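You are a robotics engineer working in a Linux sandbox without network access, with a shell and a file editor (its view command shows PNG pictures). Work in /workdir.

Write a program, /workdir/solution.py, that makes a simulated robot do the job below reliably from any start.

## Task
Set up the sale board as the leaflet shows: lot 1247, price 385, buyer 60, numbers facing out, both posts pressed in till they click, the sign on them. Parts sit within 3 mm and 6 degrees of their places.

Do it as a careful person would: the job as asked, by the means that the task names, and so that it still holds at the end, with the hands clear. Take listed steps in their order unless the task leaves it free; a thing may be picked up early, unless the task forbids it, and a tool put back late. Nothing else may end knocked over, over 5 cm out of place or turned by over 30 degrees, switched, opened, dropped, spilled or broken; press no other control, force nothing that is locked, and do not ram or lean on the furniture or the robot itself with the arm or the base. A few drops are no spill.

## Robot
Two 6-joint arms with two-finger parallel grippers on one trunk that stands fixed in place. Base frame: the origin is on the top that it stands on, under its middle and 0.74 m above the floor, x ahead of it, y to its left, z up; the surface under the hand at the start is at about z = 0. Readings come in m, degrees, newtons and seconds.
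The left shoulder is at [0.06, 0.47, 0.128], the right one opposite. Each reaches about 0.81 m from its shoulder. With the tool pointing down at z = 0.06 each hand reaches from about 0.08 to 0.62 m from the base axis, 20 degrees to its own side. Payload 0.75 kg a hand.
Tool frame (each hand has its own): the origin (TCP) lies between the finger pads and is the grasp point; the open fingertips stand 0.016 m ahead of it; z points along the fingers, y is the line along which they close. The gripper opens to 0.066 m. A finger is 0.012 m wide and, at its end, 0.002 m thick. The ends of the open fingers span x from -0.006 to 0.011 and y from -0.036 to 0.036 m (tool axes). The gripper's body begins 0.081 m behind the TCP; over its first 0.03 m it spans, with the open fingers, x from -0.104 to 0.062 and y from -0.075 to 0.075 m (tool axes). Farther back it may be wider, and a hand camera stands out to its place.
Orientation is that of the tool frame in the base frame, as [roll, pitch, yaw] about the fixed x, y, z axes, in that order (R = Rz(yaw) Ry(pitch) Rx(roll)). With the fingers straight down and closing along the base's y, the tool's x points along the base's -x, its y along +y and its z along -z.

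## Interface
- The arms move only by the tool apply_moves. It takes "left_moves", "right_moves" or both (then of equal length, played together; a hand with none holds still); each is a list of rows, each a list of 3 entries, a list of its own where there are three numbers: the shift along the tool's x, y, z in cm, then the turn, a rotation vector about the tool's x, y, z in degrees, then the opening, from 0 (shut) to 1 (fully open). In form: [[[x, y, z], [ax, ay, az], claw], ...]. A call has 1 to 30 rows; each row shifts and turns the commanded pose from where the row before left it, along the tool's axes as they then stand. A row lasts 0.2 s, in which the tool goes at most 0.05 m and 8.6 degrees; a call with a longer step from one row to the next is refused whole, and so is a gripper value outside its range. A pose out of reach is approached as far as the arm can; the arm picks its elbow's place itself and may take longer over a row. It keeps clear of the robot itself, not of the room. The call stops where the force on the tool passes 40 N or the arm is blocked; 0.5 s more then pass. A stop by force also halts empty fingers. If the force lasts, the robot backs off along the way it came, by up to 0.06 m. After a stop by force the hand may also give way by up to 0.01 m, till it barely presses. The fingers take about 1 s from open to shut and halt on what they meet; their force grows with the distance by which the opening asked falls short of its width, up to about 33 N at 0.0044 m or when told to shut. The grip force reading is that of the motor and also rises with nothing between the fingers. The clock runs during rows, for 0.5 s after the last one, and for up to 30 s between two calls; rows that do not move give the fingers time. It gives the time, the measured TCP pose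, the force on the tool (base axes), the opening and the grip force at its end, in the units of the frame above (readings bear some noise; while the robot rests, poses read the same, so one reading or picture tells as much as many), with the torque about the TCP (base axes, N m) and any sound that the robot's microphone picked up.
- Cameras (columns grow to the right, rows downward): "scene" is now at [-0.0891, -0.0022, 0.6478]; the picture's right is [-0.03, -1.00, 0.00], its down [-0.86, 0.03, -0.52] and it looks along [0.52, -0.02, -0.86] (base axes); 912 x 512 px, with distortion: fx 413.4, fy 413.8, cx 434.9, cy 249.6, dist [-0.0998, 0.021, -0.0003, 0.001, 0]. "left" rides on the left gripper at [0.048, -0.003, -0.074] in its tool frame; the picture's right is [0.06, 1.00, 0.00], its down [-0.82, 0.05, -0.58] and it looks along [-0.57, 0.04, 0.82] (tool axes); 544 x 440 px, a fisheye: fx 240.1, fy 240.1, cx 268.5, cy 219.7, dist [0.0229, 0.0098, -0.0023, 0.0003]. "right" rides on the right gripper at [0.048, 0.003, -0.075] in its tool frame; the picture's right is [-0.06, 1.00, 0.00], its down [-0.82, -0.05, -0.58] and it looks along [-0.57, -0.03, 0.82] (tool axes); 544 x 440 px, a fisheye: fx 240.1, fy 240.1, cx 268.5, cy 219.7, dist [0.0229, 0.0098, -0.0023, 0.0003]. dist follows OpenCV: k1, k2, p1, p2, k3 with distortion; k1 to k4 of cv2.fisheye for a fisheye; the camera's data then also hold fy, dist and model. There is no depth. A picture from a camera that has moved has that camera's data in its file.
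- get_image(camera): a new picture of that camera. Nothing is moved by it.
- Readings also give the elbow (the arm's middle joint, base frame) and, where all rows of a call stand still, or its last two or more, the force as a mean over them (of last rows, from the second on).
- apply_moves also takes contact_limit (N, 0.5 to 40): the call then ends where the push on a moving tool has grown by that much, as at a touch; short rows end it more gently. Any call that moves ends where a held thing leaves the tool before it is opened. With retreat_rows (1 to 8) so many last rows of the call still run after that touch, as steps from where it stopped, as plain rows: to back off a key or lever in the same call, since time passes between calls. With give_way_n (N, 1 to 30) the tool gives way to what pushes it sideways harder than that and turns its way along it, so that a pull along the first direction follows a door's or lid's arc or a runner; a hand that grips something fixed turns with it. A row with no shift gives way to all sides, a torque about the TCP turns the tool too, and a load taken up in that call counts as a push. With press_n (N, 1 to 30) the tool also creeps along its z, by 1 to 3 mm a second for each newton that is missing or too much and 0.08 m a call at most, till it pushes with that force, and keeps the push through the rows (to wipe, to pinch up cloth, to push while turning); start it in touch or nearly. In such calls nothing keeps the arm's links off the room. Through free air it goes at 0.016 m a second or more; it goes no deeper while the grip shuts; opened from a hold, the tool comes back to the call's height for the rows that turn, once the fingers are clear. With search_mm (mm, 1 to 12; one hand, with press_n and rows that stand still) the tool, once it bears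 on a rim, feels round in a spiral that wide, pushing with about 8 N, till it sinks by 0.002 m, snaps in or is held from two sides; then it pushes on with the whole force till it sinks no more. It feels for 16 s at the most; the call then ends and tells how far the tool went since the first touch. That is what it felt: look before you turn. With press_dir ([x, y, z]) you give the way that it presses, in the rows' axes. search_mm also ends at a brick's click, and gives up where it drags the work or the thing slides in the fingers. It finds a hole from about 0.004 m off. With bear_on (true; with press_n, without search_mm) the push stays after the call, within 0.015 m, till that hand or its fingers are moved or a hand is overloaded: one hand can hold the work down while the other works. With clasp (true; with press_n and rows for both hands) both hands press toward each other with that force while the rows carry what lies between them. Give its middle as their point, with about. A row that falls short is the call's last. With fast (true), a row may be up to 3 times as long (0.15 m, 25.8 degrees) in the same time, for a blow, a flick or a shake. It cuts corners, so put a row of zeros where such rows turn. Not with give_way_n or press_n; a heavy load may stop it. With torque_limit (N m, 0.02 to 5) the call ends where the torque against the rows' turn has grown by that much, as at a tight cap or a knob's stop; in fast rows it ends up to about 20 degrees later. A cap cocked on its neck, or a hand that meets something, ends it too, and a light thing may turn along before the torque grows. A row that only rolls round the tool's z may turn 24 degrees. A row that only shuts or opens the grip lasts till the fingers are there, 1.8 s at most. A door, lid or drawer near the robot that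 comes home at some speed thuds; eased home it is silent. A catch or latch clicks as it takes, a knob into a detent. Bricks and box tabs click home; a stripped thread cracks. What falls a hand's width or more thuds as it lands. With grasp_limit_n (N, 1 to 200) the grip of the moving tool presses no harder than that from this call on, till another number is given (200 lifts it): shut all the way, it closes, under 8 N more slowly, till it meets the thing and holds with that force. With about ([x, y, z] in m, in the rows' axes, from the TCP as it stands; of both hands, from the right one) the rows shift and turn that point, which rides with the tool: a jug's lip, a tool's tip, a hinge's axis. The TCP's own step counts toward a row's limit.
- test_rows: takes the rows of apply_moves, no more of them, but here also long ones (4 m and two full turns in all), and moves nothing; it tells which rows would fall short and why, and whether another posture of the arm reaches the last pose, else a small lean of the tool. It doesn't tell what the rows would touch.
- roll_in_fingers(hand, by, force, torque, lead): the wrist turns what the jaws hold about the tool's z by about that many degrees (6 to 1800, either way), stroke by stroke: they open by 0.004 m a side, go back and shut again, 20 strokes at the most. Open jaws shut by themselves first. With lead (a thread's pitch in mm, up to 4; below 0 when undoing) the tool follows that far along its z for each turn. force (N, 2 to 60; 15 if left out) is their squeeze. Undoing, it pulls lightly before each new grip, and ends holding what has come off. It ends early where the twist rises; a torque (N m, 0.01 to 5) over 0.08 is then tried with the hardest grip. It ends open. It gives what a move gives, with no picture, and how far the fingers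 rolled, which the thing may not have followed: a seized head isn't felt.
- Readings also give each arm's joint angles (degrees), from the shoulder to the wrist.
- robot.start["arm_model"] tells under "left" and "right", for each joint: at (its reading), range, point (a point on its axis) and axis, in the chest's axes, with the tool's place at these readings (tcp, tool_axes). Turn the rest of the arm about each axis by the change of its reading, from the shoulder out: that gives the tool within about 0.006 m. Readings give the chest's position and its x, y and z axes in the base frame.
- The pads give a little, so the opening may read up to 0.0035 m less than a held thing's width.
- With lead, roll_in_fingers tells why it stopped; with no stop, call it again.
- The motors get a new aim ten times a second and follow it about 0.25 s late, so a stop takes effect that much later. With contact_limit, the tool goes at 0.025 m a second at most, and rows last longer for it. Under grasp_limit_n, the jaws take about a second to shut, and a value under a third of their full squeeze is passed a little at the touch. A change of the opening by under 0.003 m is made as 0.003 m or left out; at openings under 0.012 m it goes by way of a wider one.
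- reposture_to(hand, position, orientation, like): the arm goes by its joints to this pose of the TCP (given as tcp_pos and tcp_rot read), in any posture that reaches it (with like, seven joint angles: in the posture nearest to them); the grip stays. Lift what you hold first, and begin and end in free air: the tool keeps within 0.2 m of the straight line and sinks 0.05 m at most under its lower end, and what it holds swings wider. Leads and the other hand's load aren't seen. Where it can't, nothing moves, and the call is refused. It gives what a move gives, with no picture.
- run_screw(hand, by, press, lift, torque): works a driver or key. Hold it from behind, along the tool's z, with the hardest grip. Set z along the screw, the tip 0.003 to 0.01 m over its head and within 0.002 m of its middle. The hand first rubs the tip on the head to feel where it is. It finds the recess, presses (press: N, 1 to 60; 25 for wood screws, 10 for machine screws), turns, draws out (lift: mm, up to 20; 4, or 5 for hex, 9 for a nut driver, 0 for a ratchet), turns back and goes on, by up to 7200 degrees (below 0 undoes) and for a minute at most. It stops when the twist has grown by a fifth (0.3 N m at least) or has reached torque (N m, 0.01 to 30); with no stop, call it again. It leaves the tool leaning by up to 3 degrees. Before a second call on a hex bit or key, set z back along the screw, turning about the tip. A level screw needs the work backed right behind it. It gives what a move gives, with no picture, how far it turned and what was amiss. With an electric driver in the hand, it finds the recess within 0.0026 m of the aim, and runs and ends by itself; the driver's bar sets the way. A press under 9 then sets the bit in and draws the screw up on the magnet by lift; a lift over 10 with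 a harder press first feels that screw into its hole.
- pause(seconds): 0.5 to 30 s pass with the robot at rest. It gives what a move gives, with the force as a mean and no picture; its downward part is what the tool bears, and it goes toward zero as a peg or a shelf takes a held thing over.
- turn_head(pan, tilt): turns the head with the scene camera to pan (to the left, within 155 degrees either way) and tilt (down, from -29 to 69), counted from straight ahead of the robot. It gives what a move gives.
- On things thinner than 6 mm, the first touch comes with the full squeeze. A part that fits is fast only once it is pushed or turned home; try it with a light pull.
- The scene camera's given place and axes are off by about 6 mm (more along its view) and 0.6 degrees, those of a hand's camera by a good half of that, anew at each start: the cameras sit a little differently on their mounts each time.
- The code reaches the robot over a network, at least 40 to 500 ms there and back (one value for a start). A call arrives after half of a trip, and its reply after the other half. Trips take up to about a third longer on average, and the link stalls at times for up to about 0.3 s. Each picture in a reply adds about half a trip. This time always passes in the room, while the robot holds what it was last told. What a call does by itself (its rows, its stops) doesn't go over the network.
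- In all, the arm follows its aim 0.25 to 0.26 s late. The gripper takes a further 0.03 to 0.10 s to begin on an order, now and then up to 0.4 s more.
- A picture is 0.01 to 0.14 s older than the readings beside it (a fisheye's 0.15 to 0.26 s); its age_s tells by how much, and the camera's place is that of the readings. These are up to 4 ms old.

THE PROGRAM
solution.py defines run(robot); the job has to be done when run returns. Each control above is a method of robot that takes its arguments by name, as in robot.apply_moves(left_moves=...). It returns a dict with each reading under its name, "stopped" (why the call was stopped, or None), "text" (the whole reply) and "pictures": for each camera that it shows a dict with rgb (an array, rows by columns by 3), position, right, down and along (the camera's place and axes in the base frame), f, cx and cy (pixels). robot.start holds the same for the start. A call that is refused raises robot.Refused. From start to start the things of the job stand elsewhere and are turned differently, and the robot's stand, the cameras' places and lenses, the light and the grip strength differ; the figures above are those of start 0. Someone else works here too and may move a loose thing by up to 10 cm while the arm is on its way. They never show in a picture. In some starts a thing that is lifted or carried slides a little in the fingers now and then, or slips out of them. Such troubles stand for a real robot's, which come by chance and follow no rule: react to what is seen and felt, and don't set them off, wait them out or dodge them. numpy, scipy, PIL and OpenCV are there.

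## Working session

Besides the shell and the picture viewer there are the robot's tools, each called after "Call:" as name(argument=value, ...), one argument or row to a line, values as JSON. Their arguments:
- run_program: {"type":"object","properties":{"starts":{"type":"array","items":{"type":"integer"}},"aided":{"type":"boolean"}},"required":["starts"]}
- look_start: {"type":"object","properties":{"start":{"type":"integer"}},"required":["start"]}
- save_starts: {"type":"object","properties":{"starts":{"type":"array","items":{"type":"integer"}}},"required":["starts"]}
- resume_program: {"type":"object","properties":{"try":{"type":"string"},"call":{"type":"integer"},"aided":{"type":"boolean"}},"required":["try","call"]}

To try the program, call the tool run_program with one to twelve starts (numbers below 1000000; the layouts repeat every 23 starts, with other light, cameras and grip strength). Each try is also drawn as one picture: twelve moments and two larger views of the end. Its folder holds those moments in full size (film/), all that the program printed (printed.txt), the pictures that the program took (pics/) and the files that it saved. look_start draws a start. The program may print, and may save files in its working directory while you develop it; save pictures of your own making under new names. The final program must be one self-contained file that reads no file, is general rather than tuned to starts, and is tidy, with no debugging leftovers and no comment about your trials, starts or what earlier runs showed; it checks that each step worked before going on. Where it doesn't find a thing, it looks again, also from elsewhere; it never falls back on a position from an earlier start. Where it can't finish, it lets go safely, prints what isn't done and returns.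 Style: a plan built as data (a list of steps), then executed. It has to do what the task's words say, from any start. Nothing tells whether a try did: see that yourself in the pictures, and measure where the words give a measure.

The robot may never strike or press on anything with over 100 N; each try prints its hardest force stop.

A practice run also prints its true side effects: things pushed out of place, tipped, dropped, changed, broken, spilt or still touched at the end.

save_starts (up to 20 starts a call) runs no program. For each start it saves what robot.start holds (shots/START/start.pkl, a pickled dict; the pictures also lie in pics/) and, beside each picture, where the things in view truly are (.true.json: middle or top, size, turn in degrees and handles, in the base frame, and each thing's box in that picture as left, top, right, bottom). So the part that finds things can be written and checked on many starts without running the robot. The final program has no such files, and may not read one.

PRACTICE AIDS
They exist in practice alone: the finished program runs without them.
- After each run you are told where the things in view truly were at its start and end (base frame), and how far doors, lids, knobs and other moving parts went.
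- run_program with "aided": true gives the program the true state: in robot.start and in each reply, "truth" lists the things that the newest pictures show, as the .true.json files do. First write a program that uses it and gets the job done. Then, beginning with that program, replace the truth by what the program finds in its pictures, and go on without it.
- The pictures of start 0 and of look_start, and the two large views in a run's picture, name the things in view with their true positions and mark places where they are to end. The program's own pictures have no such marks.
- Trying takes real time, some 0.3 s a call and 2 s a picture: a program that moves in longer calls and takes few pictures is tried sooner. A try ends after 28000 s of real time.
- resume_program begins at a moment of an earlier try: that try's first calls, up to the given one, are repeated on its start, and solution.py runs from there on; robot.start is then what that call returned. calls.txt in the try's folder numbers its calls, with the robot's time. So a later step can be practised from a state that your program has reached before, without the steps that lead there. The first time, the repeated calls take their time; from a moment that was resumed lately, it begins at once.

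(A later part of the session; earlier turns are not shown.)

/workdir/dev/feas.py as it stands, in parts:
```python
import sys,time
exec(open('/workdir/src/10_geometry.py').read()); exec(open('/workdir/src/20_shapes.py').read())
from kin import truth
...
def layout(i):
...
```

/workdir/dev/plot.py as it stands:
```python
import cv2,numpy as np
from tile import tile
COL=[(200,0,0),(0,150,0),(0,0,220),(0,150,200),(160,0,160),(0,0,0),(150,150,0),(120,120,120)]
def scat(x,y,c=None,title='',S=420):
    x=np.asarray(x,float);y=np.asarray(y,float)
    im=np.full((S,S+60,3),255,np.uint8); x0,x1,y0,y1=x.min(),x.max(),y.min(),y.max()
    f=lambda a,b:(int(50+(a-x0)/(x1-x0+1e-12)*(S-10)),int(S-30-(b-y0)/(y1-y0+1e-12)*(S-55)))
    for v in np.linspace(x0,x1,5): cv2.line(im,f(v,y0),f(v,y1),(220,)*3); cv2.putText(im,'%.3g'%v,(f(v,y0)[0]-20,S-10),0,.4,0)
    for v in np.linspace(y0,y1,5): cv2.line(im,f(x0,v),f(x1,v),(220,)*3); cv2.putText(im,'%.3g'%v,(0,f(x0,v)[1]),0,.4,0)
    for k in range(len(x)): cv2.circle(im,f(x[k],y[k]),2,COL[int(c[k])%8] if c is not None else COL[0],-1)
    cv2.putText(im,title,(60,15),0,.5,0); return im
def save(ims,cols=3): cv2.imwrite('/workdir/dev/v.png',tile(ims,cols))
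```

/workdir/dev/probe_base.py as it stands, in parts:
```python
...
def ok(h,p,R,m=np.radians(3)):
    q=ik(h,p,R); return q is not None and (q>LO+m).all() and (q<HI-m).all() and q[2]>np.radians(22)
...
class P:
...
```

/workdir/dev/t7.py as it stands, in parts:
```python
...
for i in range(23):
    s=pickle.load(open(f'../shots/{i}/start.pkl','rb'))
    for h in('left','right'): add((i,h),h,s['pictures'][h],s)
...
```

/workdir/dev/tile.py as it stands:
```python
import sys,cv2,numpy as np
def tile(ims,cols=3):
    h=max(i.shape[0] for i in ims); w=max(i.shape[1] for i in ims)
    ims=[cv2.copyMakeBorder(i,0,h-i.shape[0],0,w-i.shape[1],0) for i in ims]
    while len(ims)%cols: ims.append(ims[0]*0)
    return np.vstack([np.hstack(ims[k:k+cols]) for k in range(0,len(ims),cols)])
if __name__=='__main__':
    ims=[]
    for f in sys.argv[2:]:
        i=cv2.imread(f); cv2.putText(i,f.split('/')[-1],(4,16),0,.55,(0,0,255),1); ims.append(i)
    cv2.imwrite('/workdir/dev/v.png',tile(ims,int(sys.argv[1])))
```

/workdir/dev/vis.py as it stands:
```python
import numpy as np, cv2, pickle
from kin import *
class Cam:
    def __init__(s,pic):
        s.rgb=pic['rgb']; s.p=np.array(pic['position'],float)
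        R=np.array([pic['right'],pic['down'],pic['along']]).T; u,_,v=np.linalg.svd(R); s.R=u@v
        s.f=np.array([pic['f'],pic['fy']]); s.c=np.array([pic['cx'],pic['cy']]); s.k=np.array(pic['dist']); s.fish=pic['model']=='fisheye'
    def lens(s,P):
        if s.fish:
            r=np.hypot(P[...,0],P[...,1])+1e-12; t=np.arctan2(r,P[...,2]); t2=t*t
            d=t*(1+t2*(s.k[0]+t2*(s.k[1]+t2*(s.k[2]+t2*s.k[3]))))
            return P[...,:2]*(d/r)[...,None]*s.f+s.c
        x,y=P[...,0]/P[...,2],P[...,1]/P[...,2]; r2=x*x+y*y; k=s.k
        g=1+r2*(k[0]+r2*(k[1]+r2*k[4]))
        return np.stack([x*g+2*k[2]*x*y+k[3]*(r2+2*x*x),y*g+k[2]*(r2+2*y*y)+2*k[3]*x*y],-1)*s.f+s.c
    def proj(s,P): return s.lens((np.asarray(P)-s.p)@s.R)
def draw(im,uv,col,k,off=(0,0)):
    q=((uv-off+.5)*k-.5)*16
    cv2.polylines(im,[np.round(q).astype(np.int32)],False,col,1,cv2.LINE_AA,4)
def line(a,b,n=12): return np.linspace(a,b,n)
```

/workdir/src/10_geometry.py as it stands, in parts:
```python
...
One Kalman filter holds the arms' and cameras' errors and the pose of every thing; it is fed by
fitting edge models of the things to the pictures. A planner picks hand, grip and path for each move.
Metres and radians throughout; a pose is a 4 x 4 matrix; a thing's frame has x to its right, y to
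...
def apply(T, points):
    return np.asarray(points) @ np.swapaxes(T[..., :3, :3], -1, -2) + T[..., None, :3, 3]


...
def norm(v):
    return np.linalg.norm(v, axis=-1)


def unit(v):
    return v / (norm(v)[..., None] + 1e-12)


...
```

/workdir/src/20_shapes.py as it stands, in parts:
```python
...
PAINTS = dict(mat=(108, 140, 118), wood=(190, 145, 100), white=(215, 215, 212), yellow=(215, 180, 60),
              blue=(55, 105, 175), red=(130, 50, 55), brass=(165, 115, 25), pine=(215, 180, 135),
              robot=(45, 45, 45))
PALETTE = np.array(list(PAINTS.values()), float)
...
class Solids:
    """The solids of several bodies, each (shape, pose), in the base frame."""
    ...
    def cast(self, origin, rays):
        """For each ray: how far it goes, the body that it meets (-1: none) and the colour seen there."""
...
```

```bash
cd /workdir/dev; cat > t11.py <<'E'
import pickle,numpy as np
from plot import *
np.set_printoptions(precision=2,suppress=True,linewidth=190)
ims=[]
DD=[pickle.load(open(f'../runs/010_start{i}/stairs.pkl','rb')) for i in(1,3)]
for j in range(6):
    X=[];Y=[];C=[]
    for k,(D,h,post) in enumerate([(DD[0],'left',0),(DD[0],'left',1),(DD[0],'right',1),(DD[1],'right',1),(DD[1],'left',2)]):
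        d=[e for e in D if e[0]==h][post*40:post*40+40]
        e=np.degrees([a[2][j]-a[1][j] for a in d])*(-1 if j==0 and h=='right' else 1)
        X+=list(range(40));Y+=list(e);C+=[k]*40
    ims.append(scat(X,Y,C,'err joint %d'%j,S=520))
save(ims)
d=[e for e in DD[0] if e[0]=='right'][40:80]
for a,b in zip(d,d[1:]): print(np.degrees(b[1]-a[1])[2].round(1),np.degrees(b[2]-a[2]),np.degrees(b[2]-b[1]))
E
python t11.py
```

```text
0.5 [-0.04 -0.08  0.42  0.1  -0.04  0.18] [ 0.12  1.19  0.04 -0.23 -0.21 -0.22]
0.5 [-0.3   0.    0.34  0.61  0.86  0.74] [ 0.12  1.69 -0.12 -0.12  0.15  0.02]
0.5 [-0.52 -0.22  0.47  0.72  0.15  0.34] [-0.1   1.97 -0.15  0.1  -0.2  -0.14]
0.5 [-0.1  -0.56  0.52  0.45  0.82  0.72] [ 0.1   1.91 -0.13  0.05  0.12  0.08]
0.1 [-0.06 -0.04  0.03  0.    0.01  0.04] [ 0.09  1.97 -0.2  -0.05  0.03  0.02]
0.1 [-0.01 -0.3   0.36 -0.   -0.06 -0.01] [ 0.15  1.77  0.06 -0.15 -0.13 -0.09]
0.1 [-0.04 -0.04  0.03 -0.    0.02 -0.04] [ 0.16  1.83 -0.02 -0.25 -0.21 -0.24]
0.1 [-0.02  0.03 -0.09  0.02  0.45  0.3 ] [ 0.2   1.96 -0.2  -0.33  0.13 -0.03]
0.1 [-0.19 -0.17  0.16  0.42 -0.    0.22] [ 0.08  1.89 -0.14 -0.01  0.03  0.08]
0.1 [-0.   -0.03  0.03 -0.    0.   -0.  ] [ 0.14  1.96 -0.21 -0.11 -0.07 -0.02]
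0.1 [ 0.   -0.13  0.05  0.    0.08  0.01] [ 0.2   1.93 -0.27 -0.21 -0.08 -0.11]
0.1 [-0.02 -0.13  0.28  0.12  0.24  0.22] [ 0.24  1.9  -0.08 -0.18  0.05  0.01]
0.2 [-0.27 -0.33  0.41  0.3  -0.08  0.  ] [ 0.09  1.77  0.13 -0.08 -0.23 -0.19]
0.2 [-0.02 -0.08  0.09  0.02  0.38  0.2 ] [ 0.19  1.89  0.01 -0.26 -0.05 -0.18]
0.0 [-0.04 -0.03  0.01  0.1   0.02 -0.02] [ 0.15  1.86  0.02 -0.16 -0.03 -0.2 ]
-0.3 [-0.03 -0.   -0.06 -0.    0.06 -0.02] [-0.06  1.56  0.27  0.14  0.33  0.07]
-0.3 [ 0.1   0.01 -0.13 -0.41  0.03 -0.1 ] [-0.14  1.27  0.44  0.03  0.66  0.27]
-0.3 [ 0.04 -0.03 -0.04 -0.03 -0.52 -0.29] [-0.27  0.94  0.7   0.3   0.44  0.28]
-0.3 [ 0.36 -0.04 -0.39 -0.43 -0.26 -0.35] [-0.09  0.6   0.61  0.16  0.48  0.23]
-0.3 [ 0.07  0.18 -0.32 -0.11 -0.25 -0.17] [-0.2   0.48  0.59  0.35  0.53  0.36]
-0.3 [ 0.28  0.32 -0.35 -0.52 -0.46 -0.16] [-0.11  0.5   0.54  0.13  0.37  0.51]
-0.3 [ 0.13  0.14 -0.17 -0.23 -0.45 -0.63] [-0.16  0.33  0.66  0.2   0.22  0.17]
-0.3 [ 0.32  0.39 -0.5  -0.51  0.01 -0.1 ] [-0.02  0.42  0.46 -0.01  0.53  0.37]
-0.3 [ 0.14  0.3  -0.3  -0.1  -0.41 -0.19] [-0.07  0.42  0.47  0.19  0.42  0.48]
-0.3 [ 0.27  0.54 -0.56 -0.53  0.01 -0.55] [ 0.02  0.66  0.21 -0.04  0.73  0.24]
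-0.3 [ 0.09  0.2  -0.15 -0.1  -0.45 -0.13] [-0.07  0.56  0.36  0.17  0.58  0.41]
-0.1 [ 0.    0.07 -0.12  0.    0.04  0.  ] [-0.12  0.54  0.34  0.27  0.72  0.51]
-0.1 [ 0.   -0.08  0.18 -0.2  -0.7  -0.54] [-0.18  0.36  0.62  0.17  0.12  0.07]
-0.1 [ 0.1   0.33 -0.48 -0.    0.14 -0.  ] [-0.14  0.59  0.25  0.27  0.36  0.17]
-0.1 [ 0.08  0.06 -0.06 -0.2  -0.11 -0.16] [-0.12  0.55  0.29  0.17  0.35  0.11]
-0.1 [-0.01  0.18 -0.14 -0.    0.06 -0.01] [-0.19  0.63  0.25  0.26  0.51  0.2 ]
-0.1 [ 0.3   0.02  0.11 -0.5  -0.35 -0.1 ] [ 0.05  0.55  0.46 -0.14  0.26  0.21]
-1.8 [ 1.04  1.74 -1.64 -1.64 -1.63 -1.61] [0.01 0.5  0.62 0.02 0.43 0.4 ]
2.5 [-1.27 -1.03  1.76  2.32  2.02  2.11] [ 0.24  1.97 -0.12 -0.16 -0.05  0.  ]
0.0 [-0.07 -0.08  0.09  0.1  -0.01  0.05] [ 0.17  1.89 -0.03 -0.05 -0.06  0.06]
-3.0 [ 1.44  1.37 -2.09 -2.57 -2.68 -2.96] [-0.2   0.26  0.88  0.38  0.26  0.1 ]
4.0 [-2.14 -2.15  2.67  3.7   3.7   3.9 ] [ 0.07  2.11 -0.44  0.08 -0.05 -0.  ]
0.3 [-0.15 -0.09  0.13 -0.01  0.66  0.06] [ 0.09  2.32 -0.62 -0.23  0.31 -0.24]
0.3 [-0.19 -0.47  0.4   0.41 -0.03  0.1 ] [ 0.08  2.15 -0.51 -0.11 -0.02 -0.44]
```

View /workdir/dev/v.png

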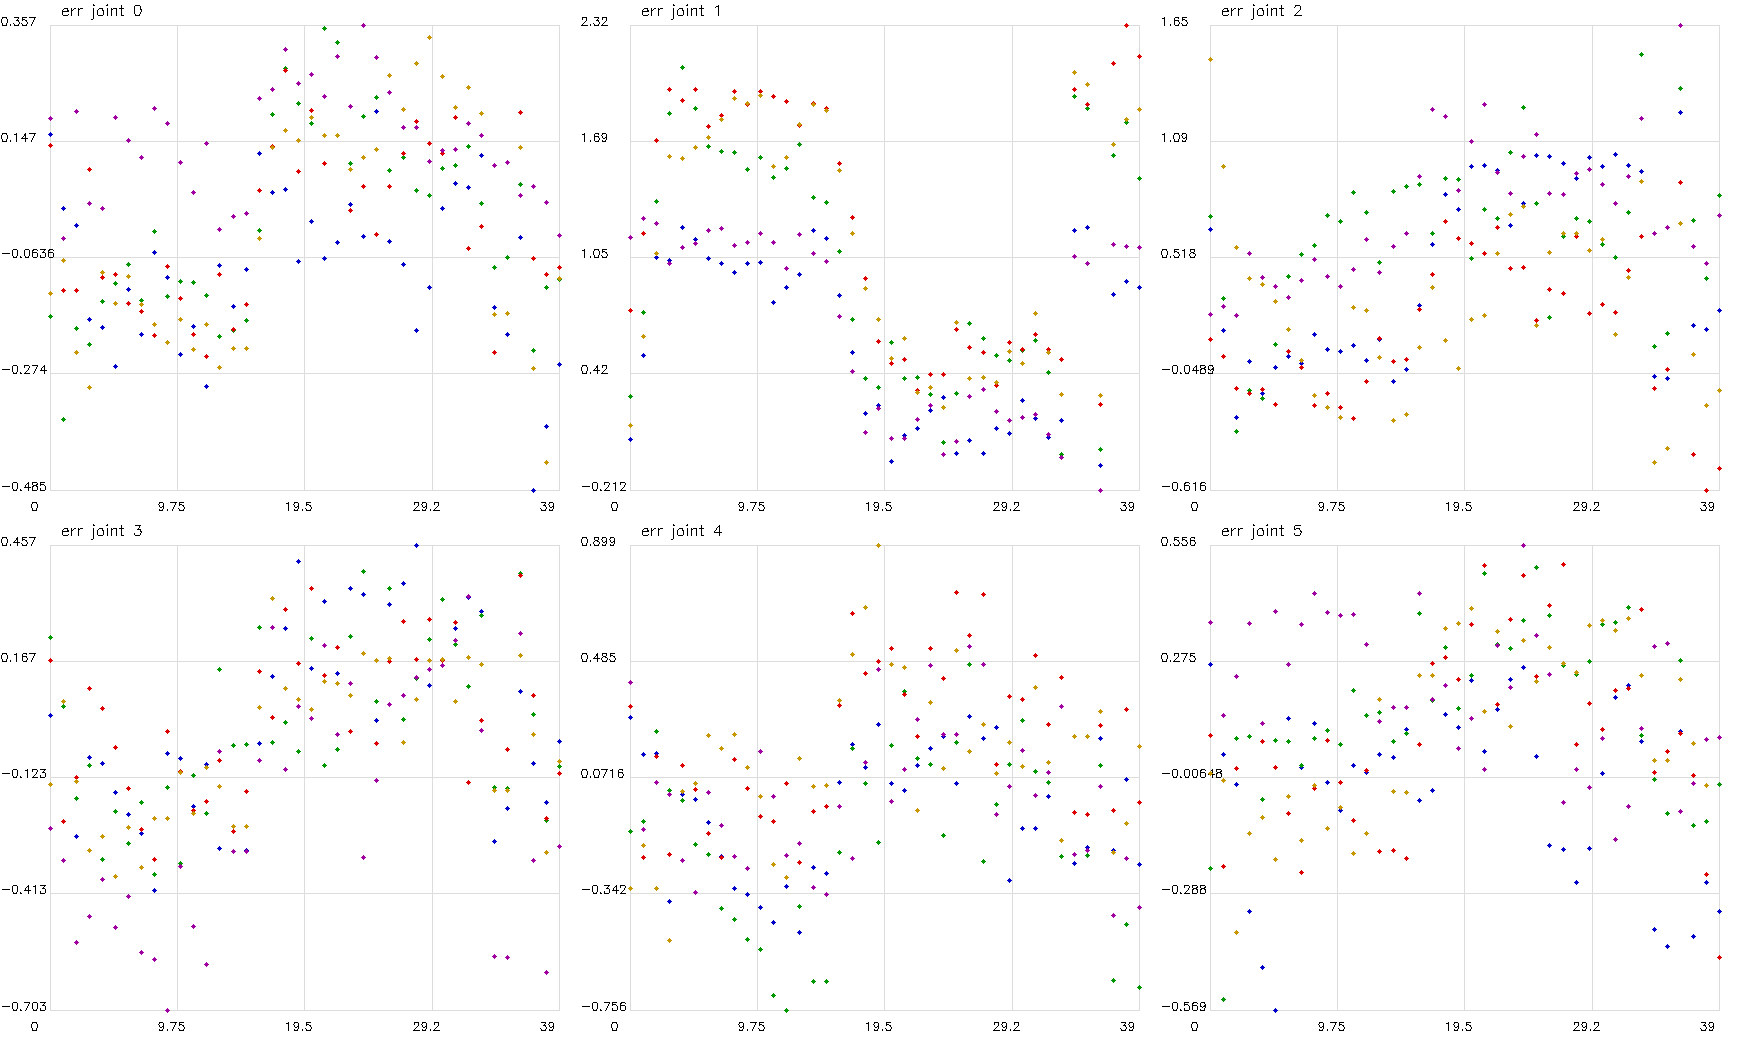

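```bash
cd /workdir/dev; cat > t12.py <<'E'
import sys,time,pickle
exec(open('/workdir/src/10_geometry.py').read()); exec(open('/workdir/src/20_shapes.py').read())
from vis import Cam
import feas
from plot import *
np.set_printoptions(precision=3,suppress=True,linewidth=190)
X=[];
for i in range(23):
    s=pickle.load(open(f'../shots/{i}/start.pkl','rb')); c=Cam(s['pictures']['scene']); im=c.rgb.astype(np.float32)+1
    g=im[...,1]**2/(im[...,0]*im[...,2]); m=(g>1.25)&(im[...,1]>im[...,0]*1.05)&(im[...,1]>im[...,2])&(im[...,1]>40)
    med=np.median(im[m],0)
    G=np.stack(np.meshgrid(np.arange(-.3,1,.005),np.arange(-.9,.9,.005),[0.],indexing='ij'),-1)[:,:,0]
    uv=np.round(c.proj(G)).astype(int); ok=(uv>=0).all(-1)&(uv<[912,512]).all(-1); M=np.zeros(ok.shape,np.uint8); M[ok]=m[uv[ok][:,1],uv[ok][:,0]]
    M=cv2.morphologyEx(M,cv2.MORPH_OPEN,np.ones((9,9))); n,lab,st,_=cv2.connectedComponentsWithStats(M); k=1+st[1:,4].argmax(); P=G[lab==k]
    r=cv2.minAreaRect(P[:,:2].astype(np.float32)); 
    print(i,med,m.mean().round(2),P.min(0)[:2],P.max(0)[:2],np.round(r[2],1),s['pictures']['scene']['f'], s['left_tcp_pos'],s['right_tcp_pos'])
    im=im*(PALETTE[0]/med)
    W=feas.layout(i); S=Solids(list(W.values()))
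    for name,(sh,T) in W.items():
        if name in('body',): continue
        for k,cn in enumerate(sh.corners):
            w=np.random.dirichlet(np.ones(len(cn))*.6,60); p=apply(T,w@cn); rays=unit(p-c.p); d,o,col=S.cast(c.p,rays)
            v=np.round(c.proj(p)).astype(int); keep=(o==list(W).index(name))&(v>=0).all(-1)&(v<[912,512]).all(-1)&(norm(unit(col)-unit(PALETTE[sh.paints[k]]))<1e-3)
            px=im[v[keep,1],v[keep,0]]
            if name=='board' and k>2: continue
            X+=[[*a,sh.paints[k]] for a in px if a.max()>70]
    X+=[[*a,0] for a in im[m][::1500]]
X=np.array(X); X=X[np.random.permutation(len(X))[:9000]]
a=np.clip(np.log(X[:,0]/X[:,1]),-1.2,1.6); b=np.clip(np.log(X[:,2]/X[:,1]),-2,1)
save([scat(a,b,X[:,3],'mat wood white yellow blue red brass pine',S=1000)],1)
for k,n in enumerate(PAINTS):
    if (X[:,3]==k).any(): print(n,np.median(X[X[:,3]==k,:3],0))
E
python t12.py
```

```text
636
0 [104. 126. 107.] 0.33 [-0.06 -0.67] [0.73 0.52] 89.5 413.4 [0.3954, 0.4696, 0.2413] [0.3448, -0.3678, 0.2465]
1 [110. 131. 114.] 0.29 [-0.06  -0.605] [ 0.47 -0.01] 1.2 438.1 [0.2858, 0.0343, 0.2439] [0.2902, -0.2017, 0.2846]
2 [ 99. 128. 114.] 0.38 [-0.115 -0.575] [0.685 0.64 ] 90.0 429.2 [0.342, 0.0869, 0.2452] [0.2943, -0.1954, 0.2691]
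3 [121. 149. 135.] 0.32 [-0.025 -0.64 ] [0.53 0.15] 89.0 459.4 [0.349, 0.0519, 0.2449] [0.3346, -0.2501, 0.2468]
4 [ 91. 116. 103.] 0.33 [-0.065 -0.645] [0.745 0.57 ] 89.2 391.1 [0.3401, 0.0943, 0.2451] [0.3158, -0.1562, 0.2462]
5 [115. 145. 132.] 0.42 [-0.045 -0.57 ] [0.69  0.635] 89.4 488.8 [0.3431, 0.0813, 0.2453] [0.3512, -0.2256, 0.2465]
6 [ 84. 110.  97.] 0.3 [-0.055 -0.63 ] [0.735 0.57 ] 0.0 396.7 [0.3962, 0.4706, 0.2939] [0.3082, -0.2829, 0.2991]
7 [ 89. 118. 106.] 0.42 [-0.055 -0.625] [0.75 0.59] 90.0 473.2 [0.3967, 0.4695, 0.2663] [0.3587, -0.3718, 0.2721]
8 [ 97. 125. 118.] 0.28 [-0.11  -0.575] [0.495 0.025] 0.0 427.2 [0.3357, 0.1072, 0.2447] [0.3132, -0.1617, 0.2451]
9 [110. 138. 130.] 0.28 [ 0.04  -0.645] [0.575 0.06 ] 5.7 470.7 [0.2796, 0.0714, 0.2838] [0.3286, -0.1293, 0.2767]
10 [102. 130. 111.] 0.28 [-0.06 -0.58] [0.61  0.625] 90.0 393.2 [0.2871, 0.023, 0.245] [0.2913, -0.2002, 0.3112]
11 [ 85. 114. 102.] 0.3 [-0.1 -0.4] [0.685 0.525] 90.0 370.4 [0.3002, 0.4706, 0.321] [0.342, -0.4813, 0.3261]
12 [ 87. 109.  96.] 0.39 [-0.05  -0.625] [0.685 0.575] 83.9 485.6 [0.2869, 0.0285, 0.2452] [0.3484, -0.347, 0.2688]
13 [105. 133. 119.] 0.32 [-0.055 -0.385] [0.725 0.53 ] 90.0 413.6 [0.3001, 0.4708, 0.3245] [0.2885, -0.3035, 0.3495]
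14 [119. 151. 133.] 0.37 [-0.065 -0.63 ] [0.74  0.595] 90.0 418.0 [0.3959, 0.4693, 0.2409] [0.3737, -0.4307, 0.247]
15 [125. 153. 136.] 0.32 [-0.05  -0.625] [0.545 0.56 ] 3.9 422.5 [0.2873, 0.0259, 0.2447] [0.2992, -0.2929, 0.3155]
16 [ 98. 126. 109.] 0.42 [-0.06  -0.615] [0.725 0.57 ] 90.0 474.0 [0.3004, 0.4697, 0.3213] [0.3557, -0.4596, 0.3251]
17 [ 88. 102.  82.] 0.34 [-0.055 -0.585] [0.48 0.03] 2.2 441.0 [0.2876, 0.0139, 0.2436] [0.349, -0.2293, 0.2454]
18 [ 91. 113.  97.] 0.46 [-0.06  -0.635] [0.74  0.575] 90.0 490.1 [0.3968, 0.4701, 0.294] [0.3552, -0.4584, 0.2995]
19 [103. 131. 110.] 0.42 [-0.035 -0.385] [0.745 0.53 ] 90.0 477.0 [0.3964, 0.4695, 0.2682] [0.2964, -0.4601, 0.2743]
20 [ 92. 124. 116.] 0.5 [-0.095 -0.69 ] [0.695 0.505] 90.0 493.3 [0.3955, 0.4697, 0.2034] [0.3956, -0.4702, 0.2033]
21 [124. 145. 127.] 0.39 [-0.06  -0.645] [0.535 0.04 ] 90.0 496.9 [0.2874, 0.0226, 0.2438] [0.396, -0.4693, 0.2396]
22 [ 88. 113.  98.] 0.37 [-0.06 -0.63] [0.74 0.58] 90.0 424.9 [0.3965, 0.4694, 0.2661] [0.3103, -0.2802, 0.2705]
mat [108.    139.034 118.   ]
wood [171.529 133.86   82.259]
white [190.174 196.991 182.474]
yellow [181.012 158.464  57.742]
blue [ 47.316  94.182 134.929]
red [122.087  66.613  58.106]
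brass [110.571  99.115  38.109]
pine [191.077 170.196 125.72 ]
```

View /workdir/dev/v.png

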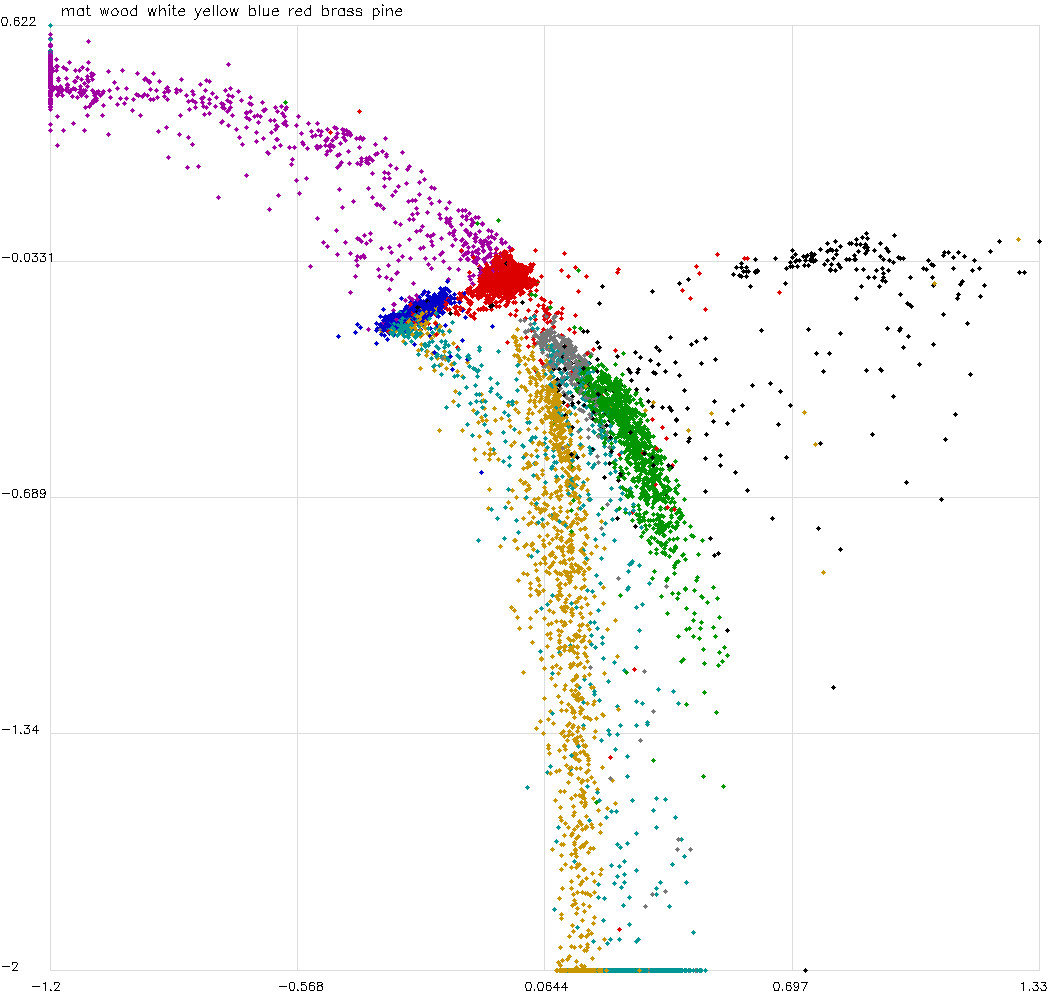

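```bash
cd /workdir; ls; ls src dev runs
```

```text
dev
pics
runs
shots
solution.py
src
start0
dev:
feas.py
fitlib.py
kin.py
m0.png
m1.png
m2.png
m3.png
m4.png
m5.png
mont.py
plot.py
probe_base.py
reach.py
t1.py
t10.py
t11.py
t12.py
t2.py
t3.py
t4.py
t5.py
t6.py
t7.py
t8.py
t9.py
tile.py
v.png
v45.png
v57.png
views.pkl
views2.pkl
views3.pkl
vis.py

runs:
002_start1
004_start0
005_start1
005_start2
006_start1
007_start1
008_start1
009_start1
010_start1
010_start3

src:
10_geometry.py
20_shapes.py
```

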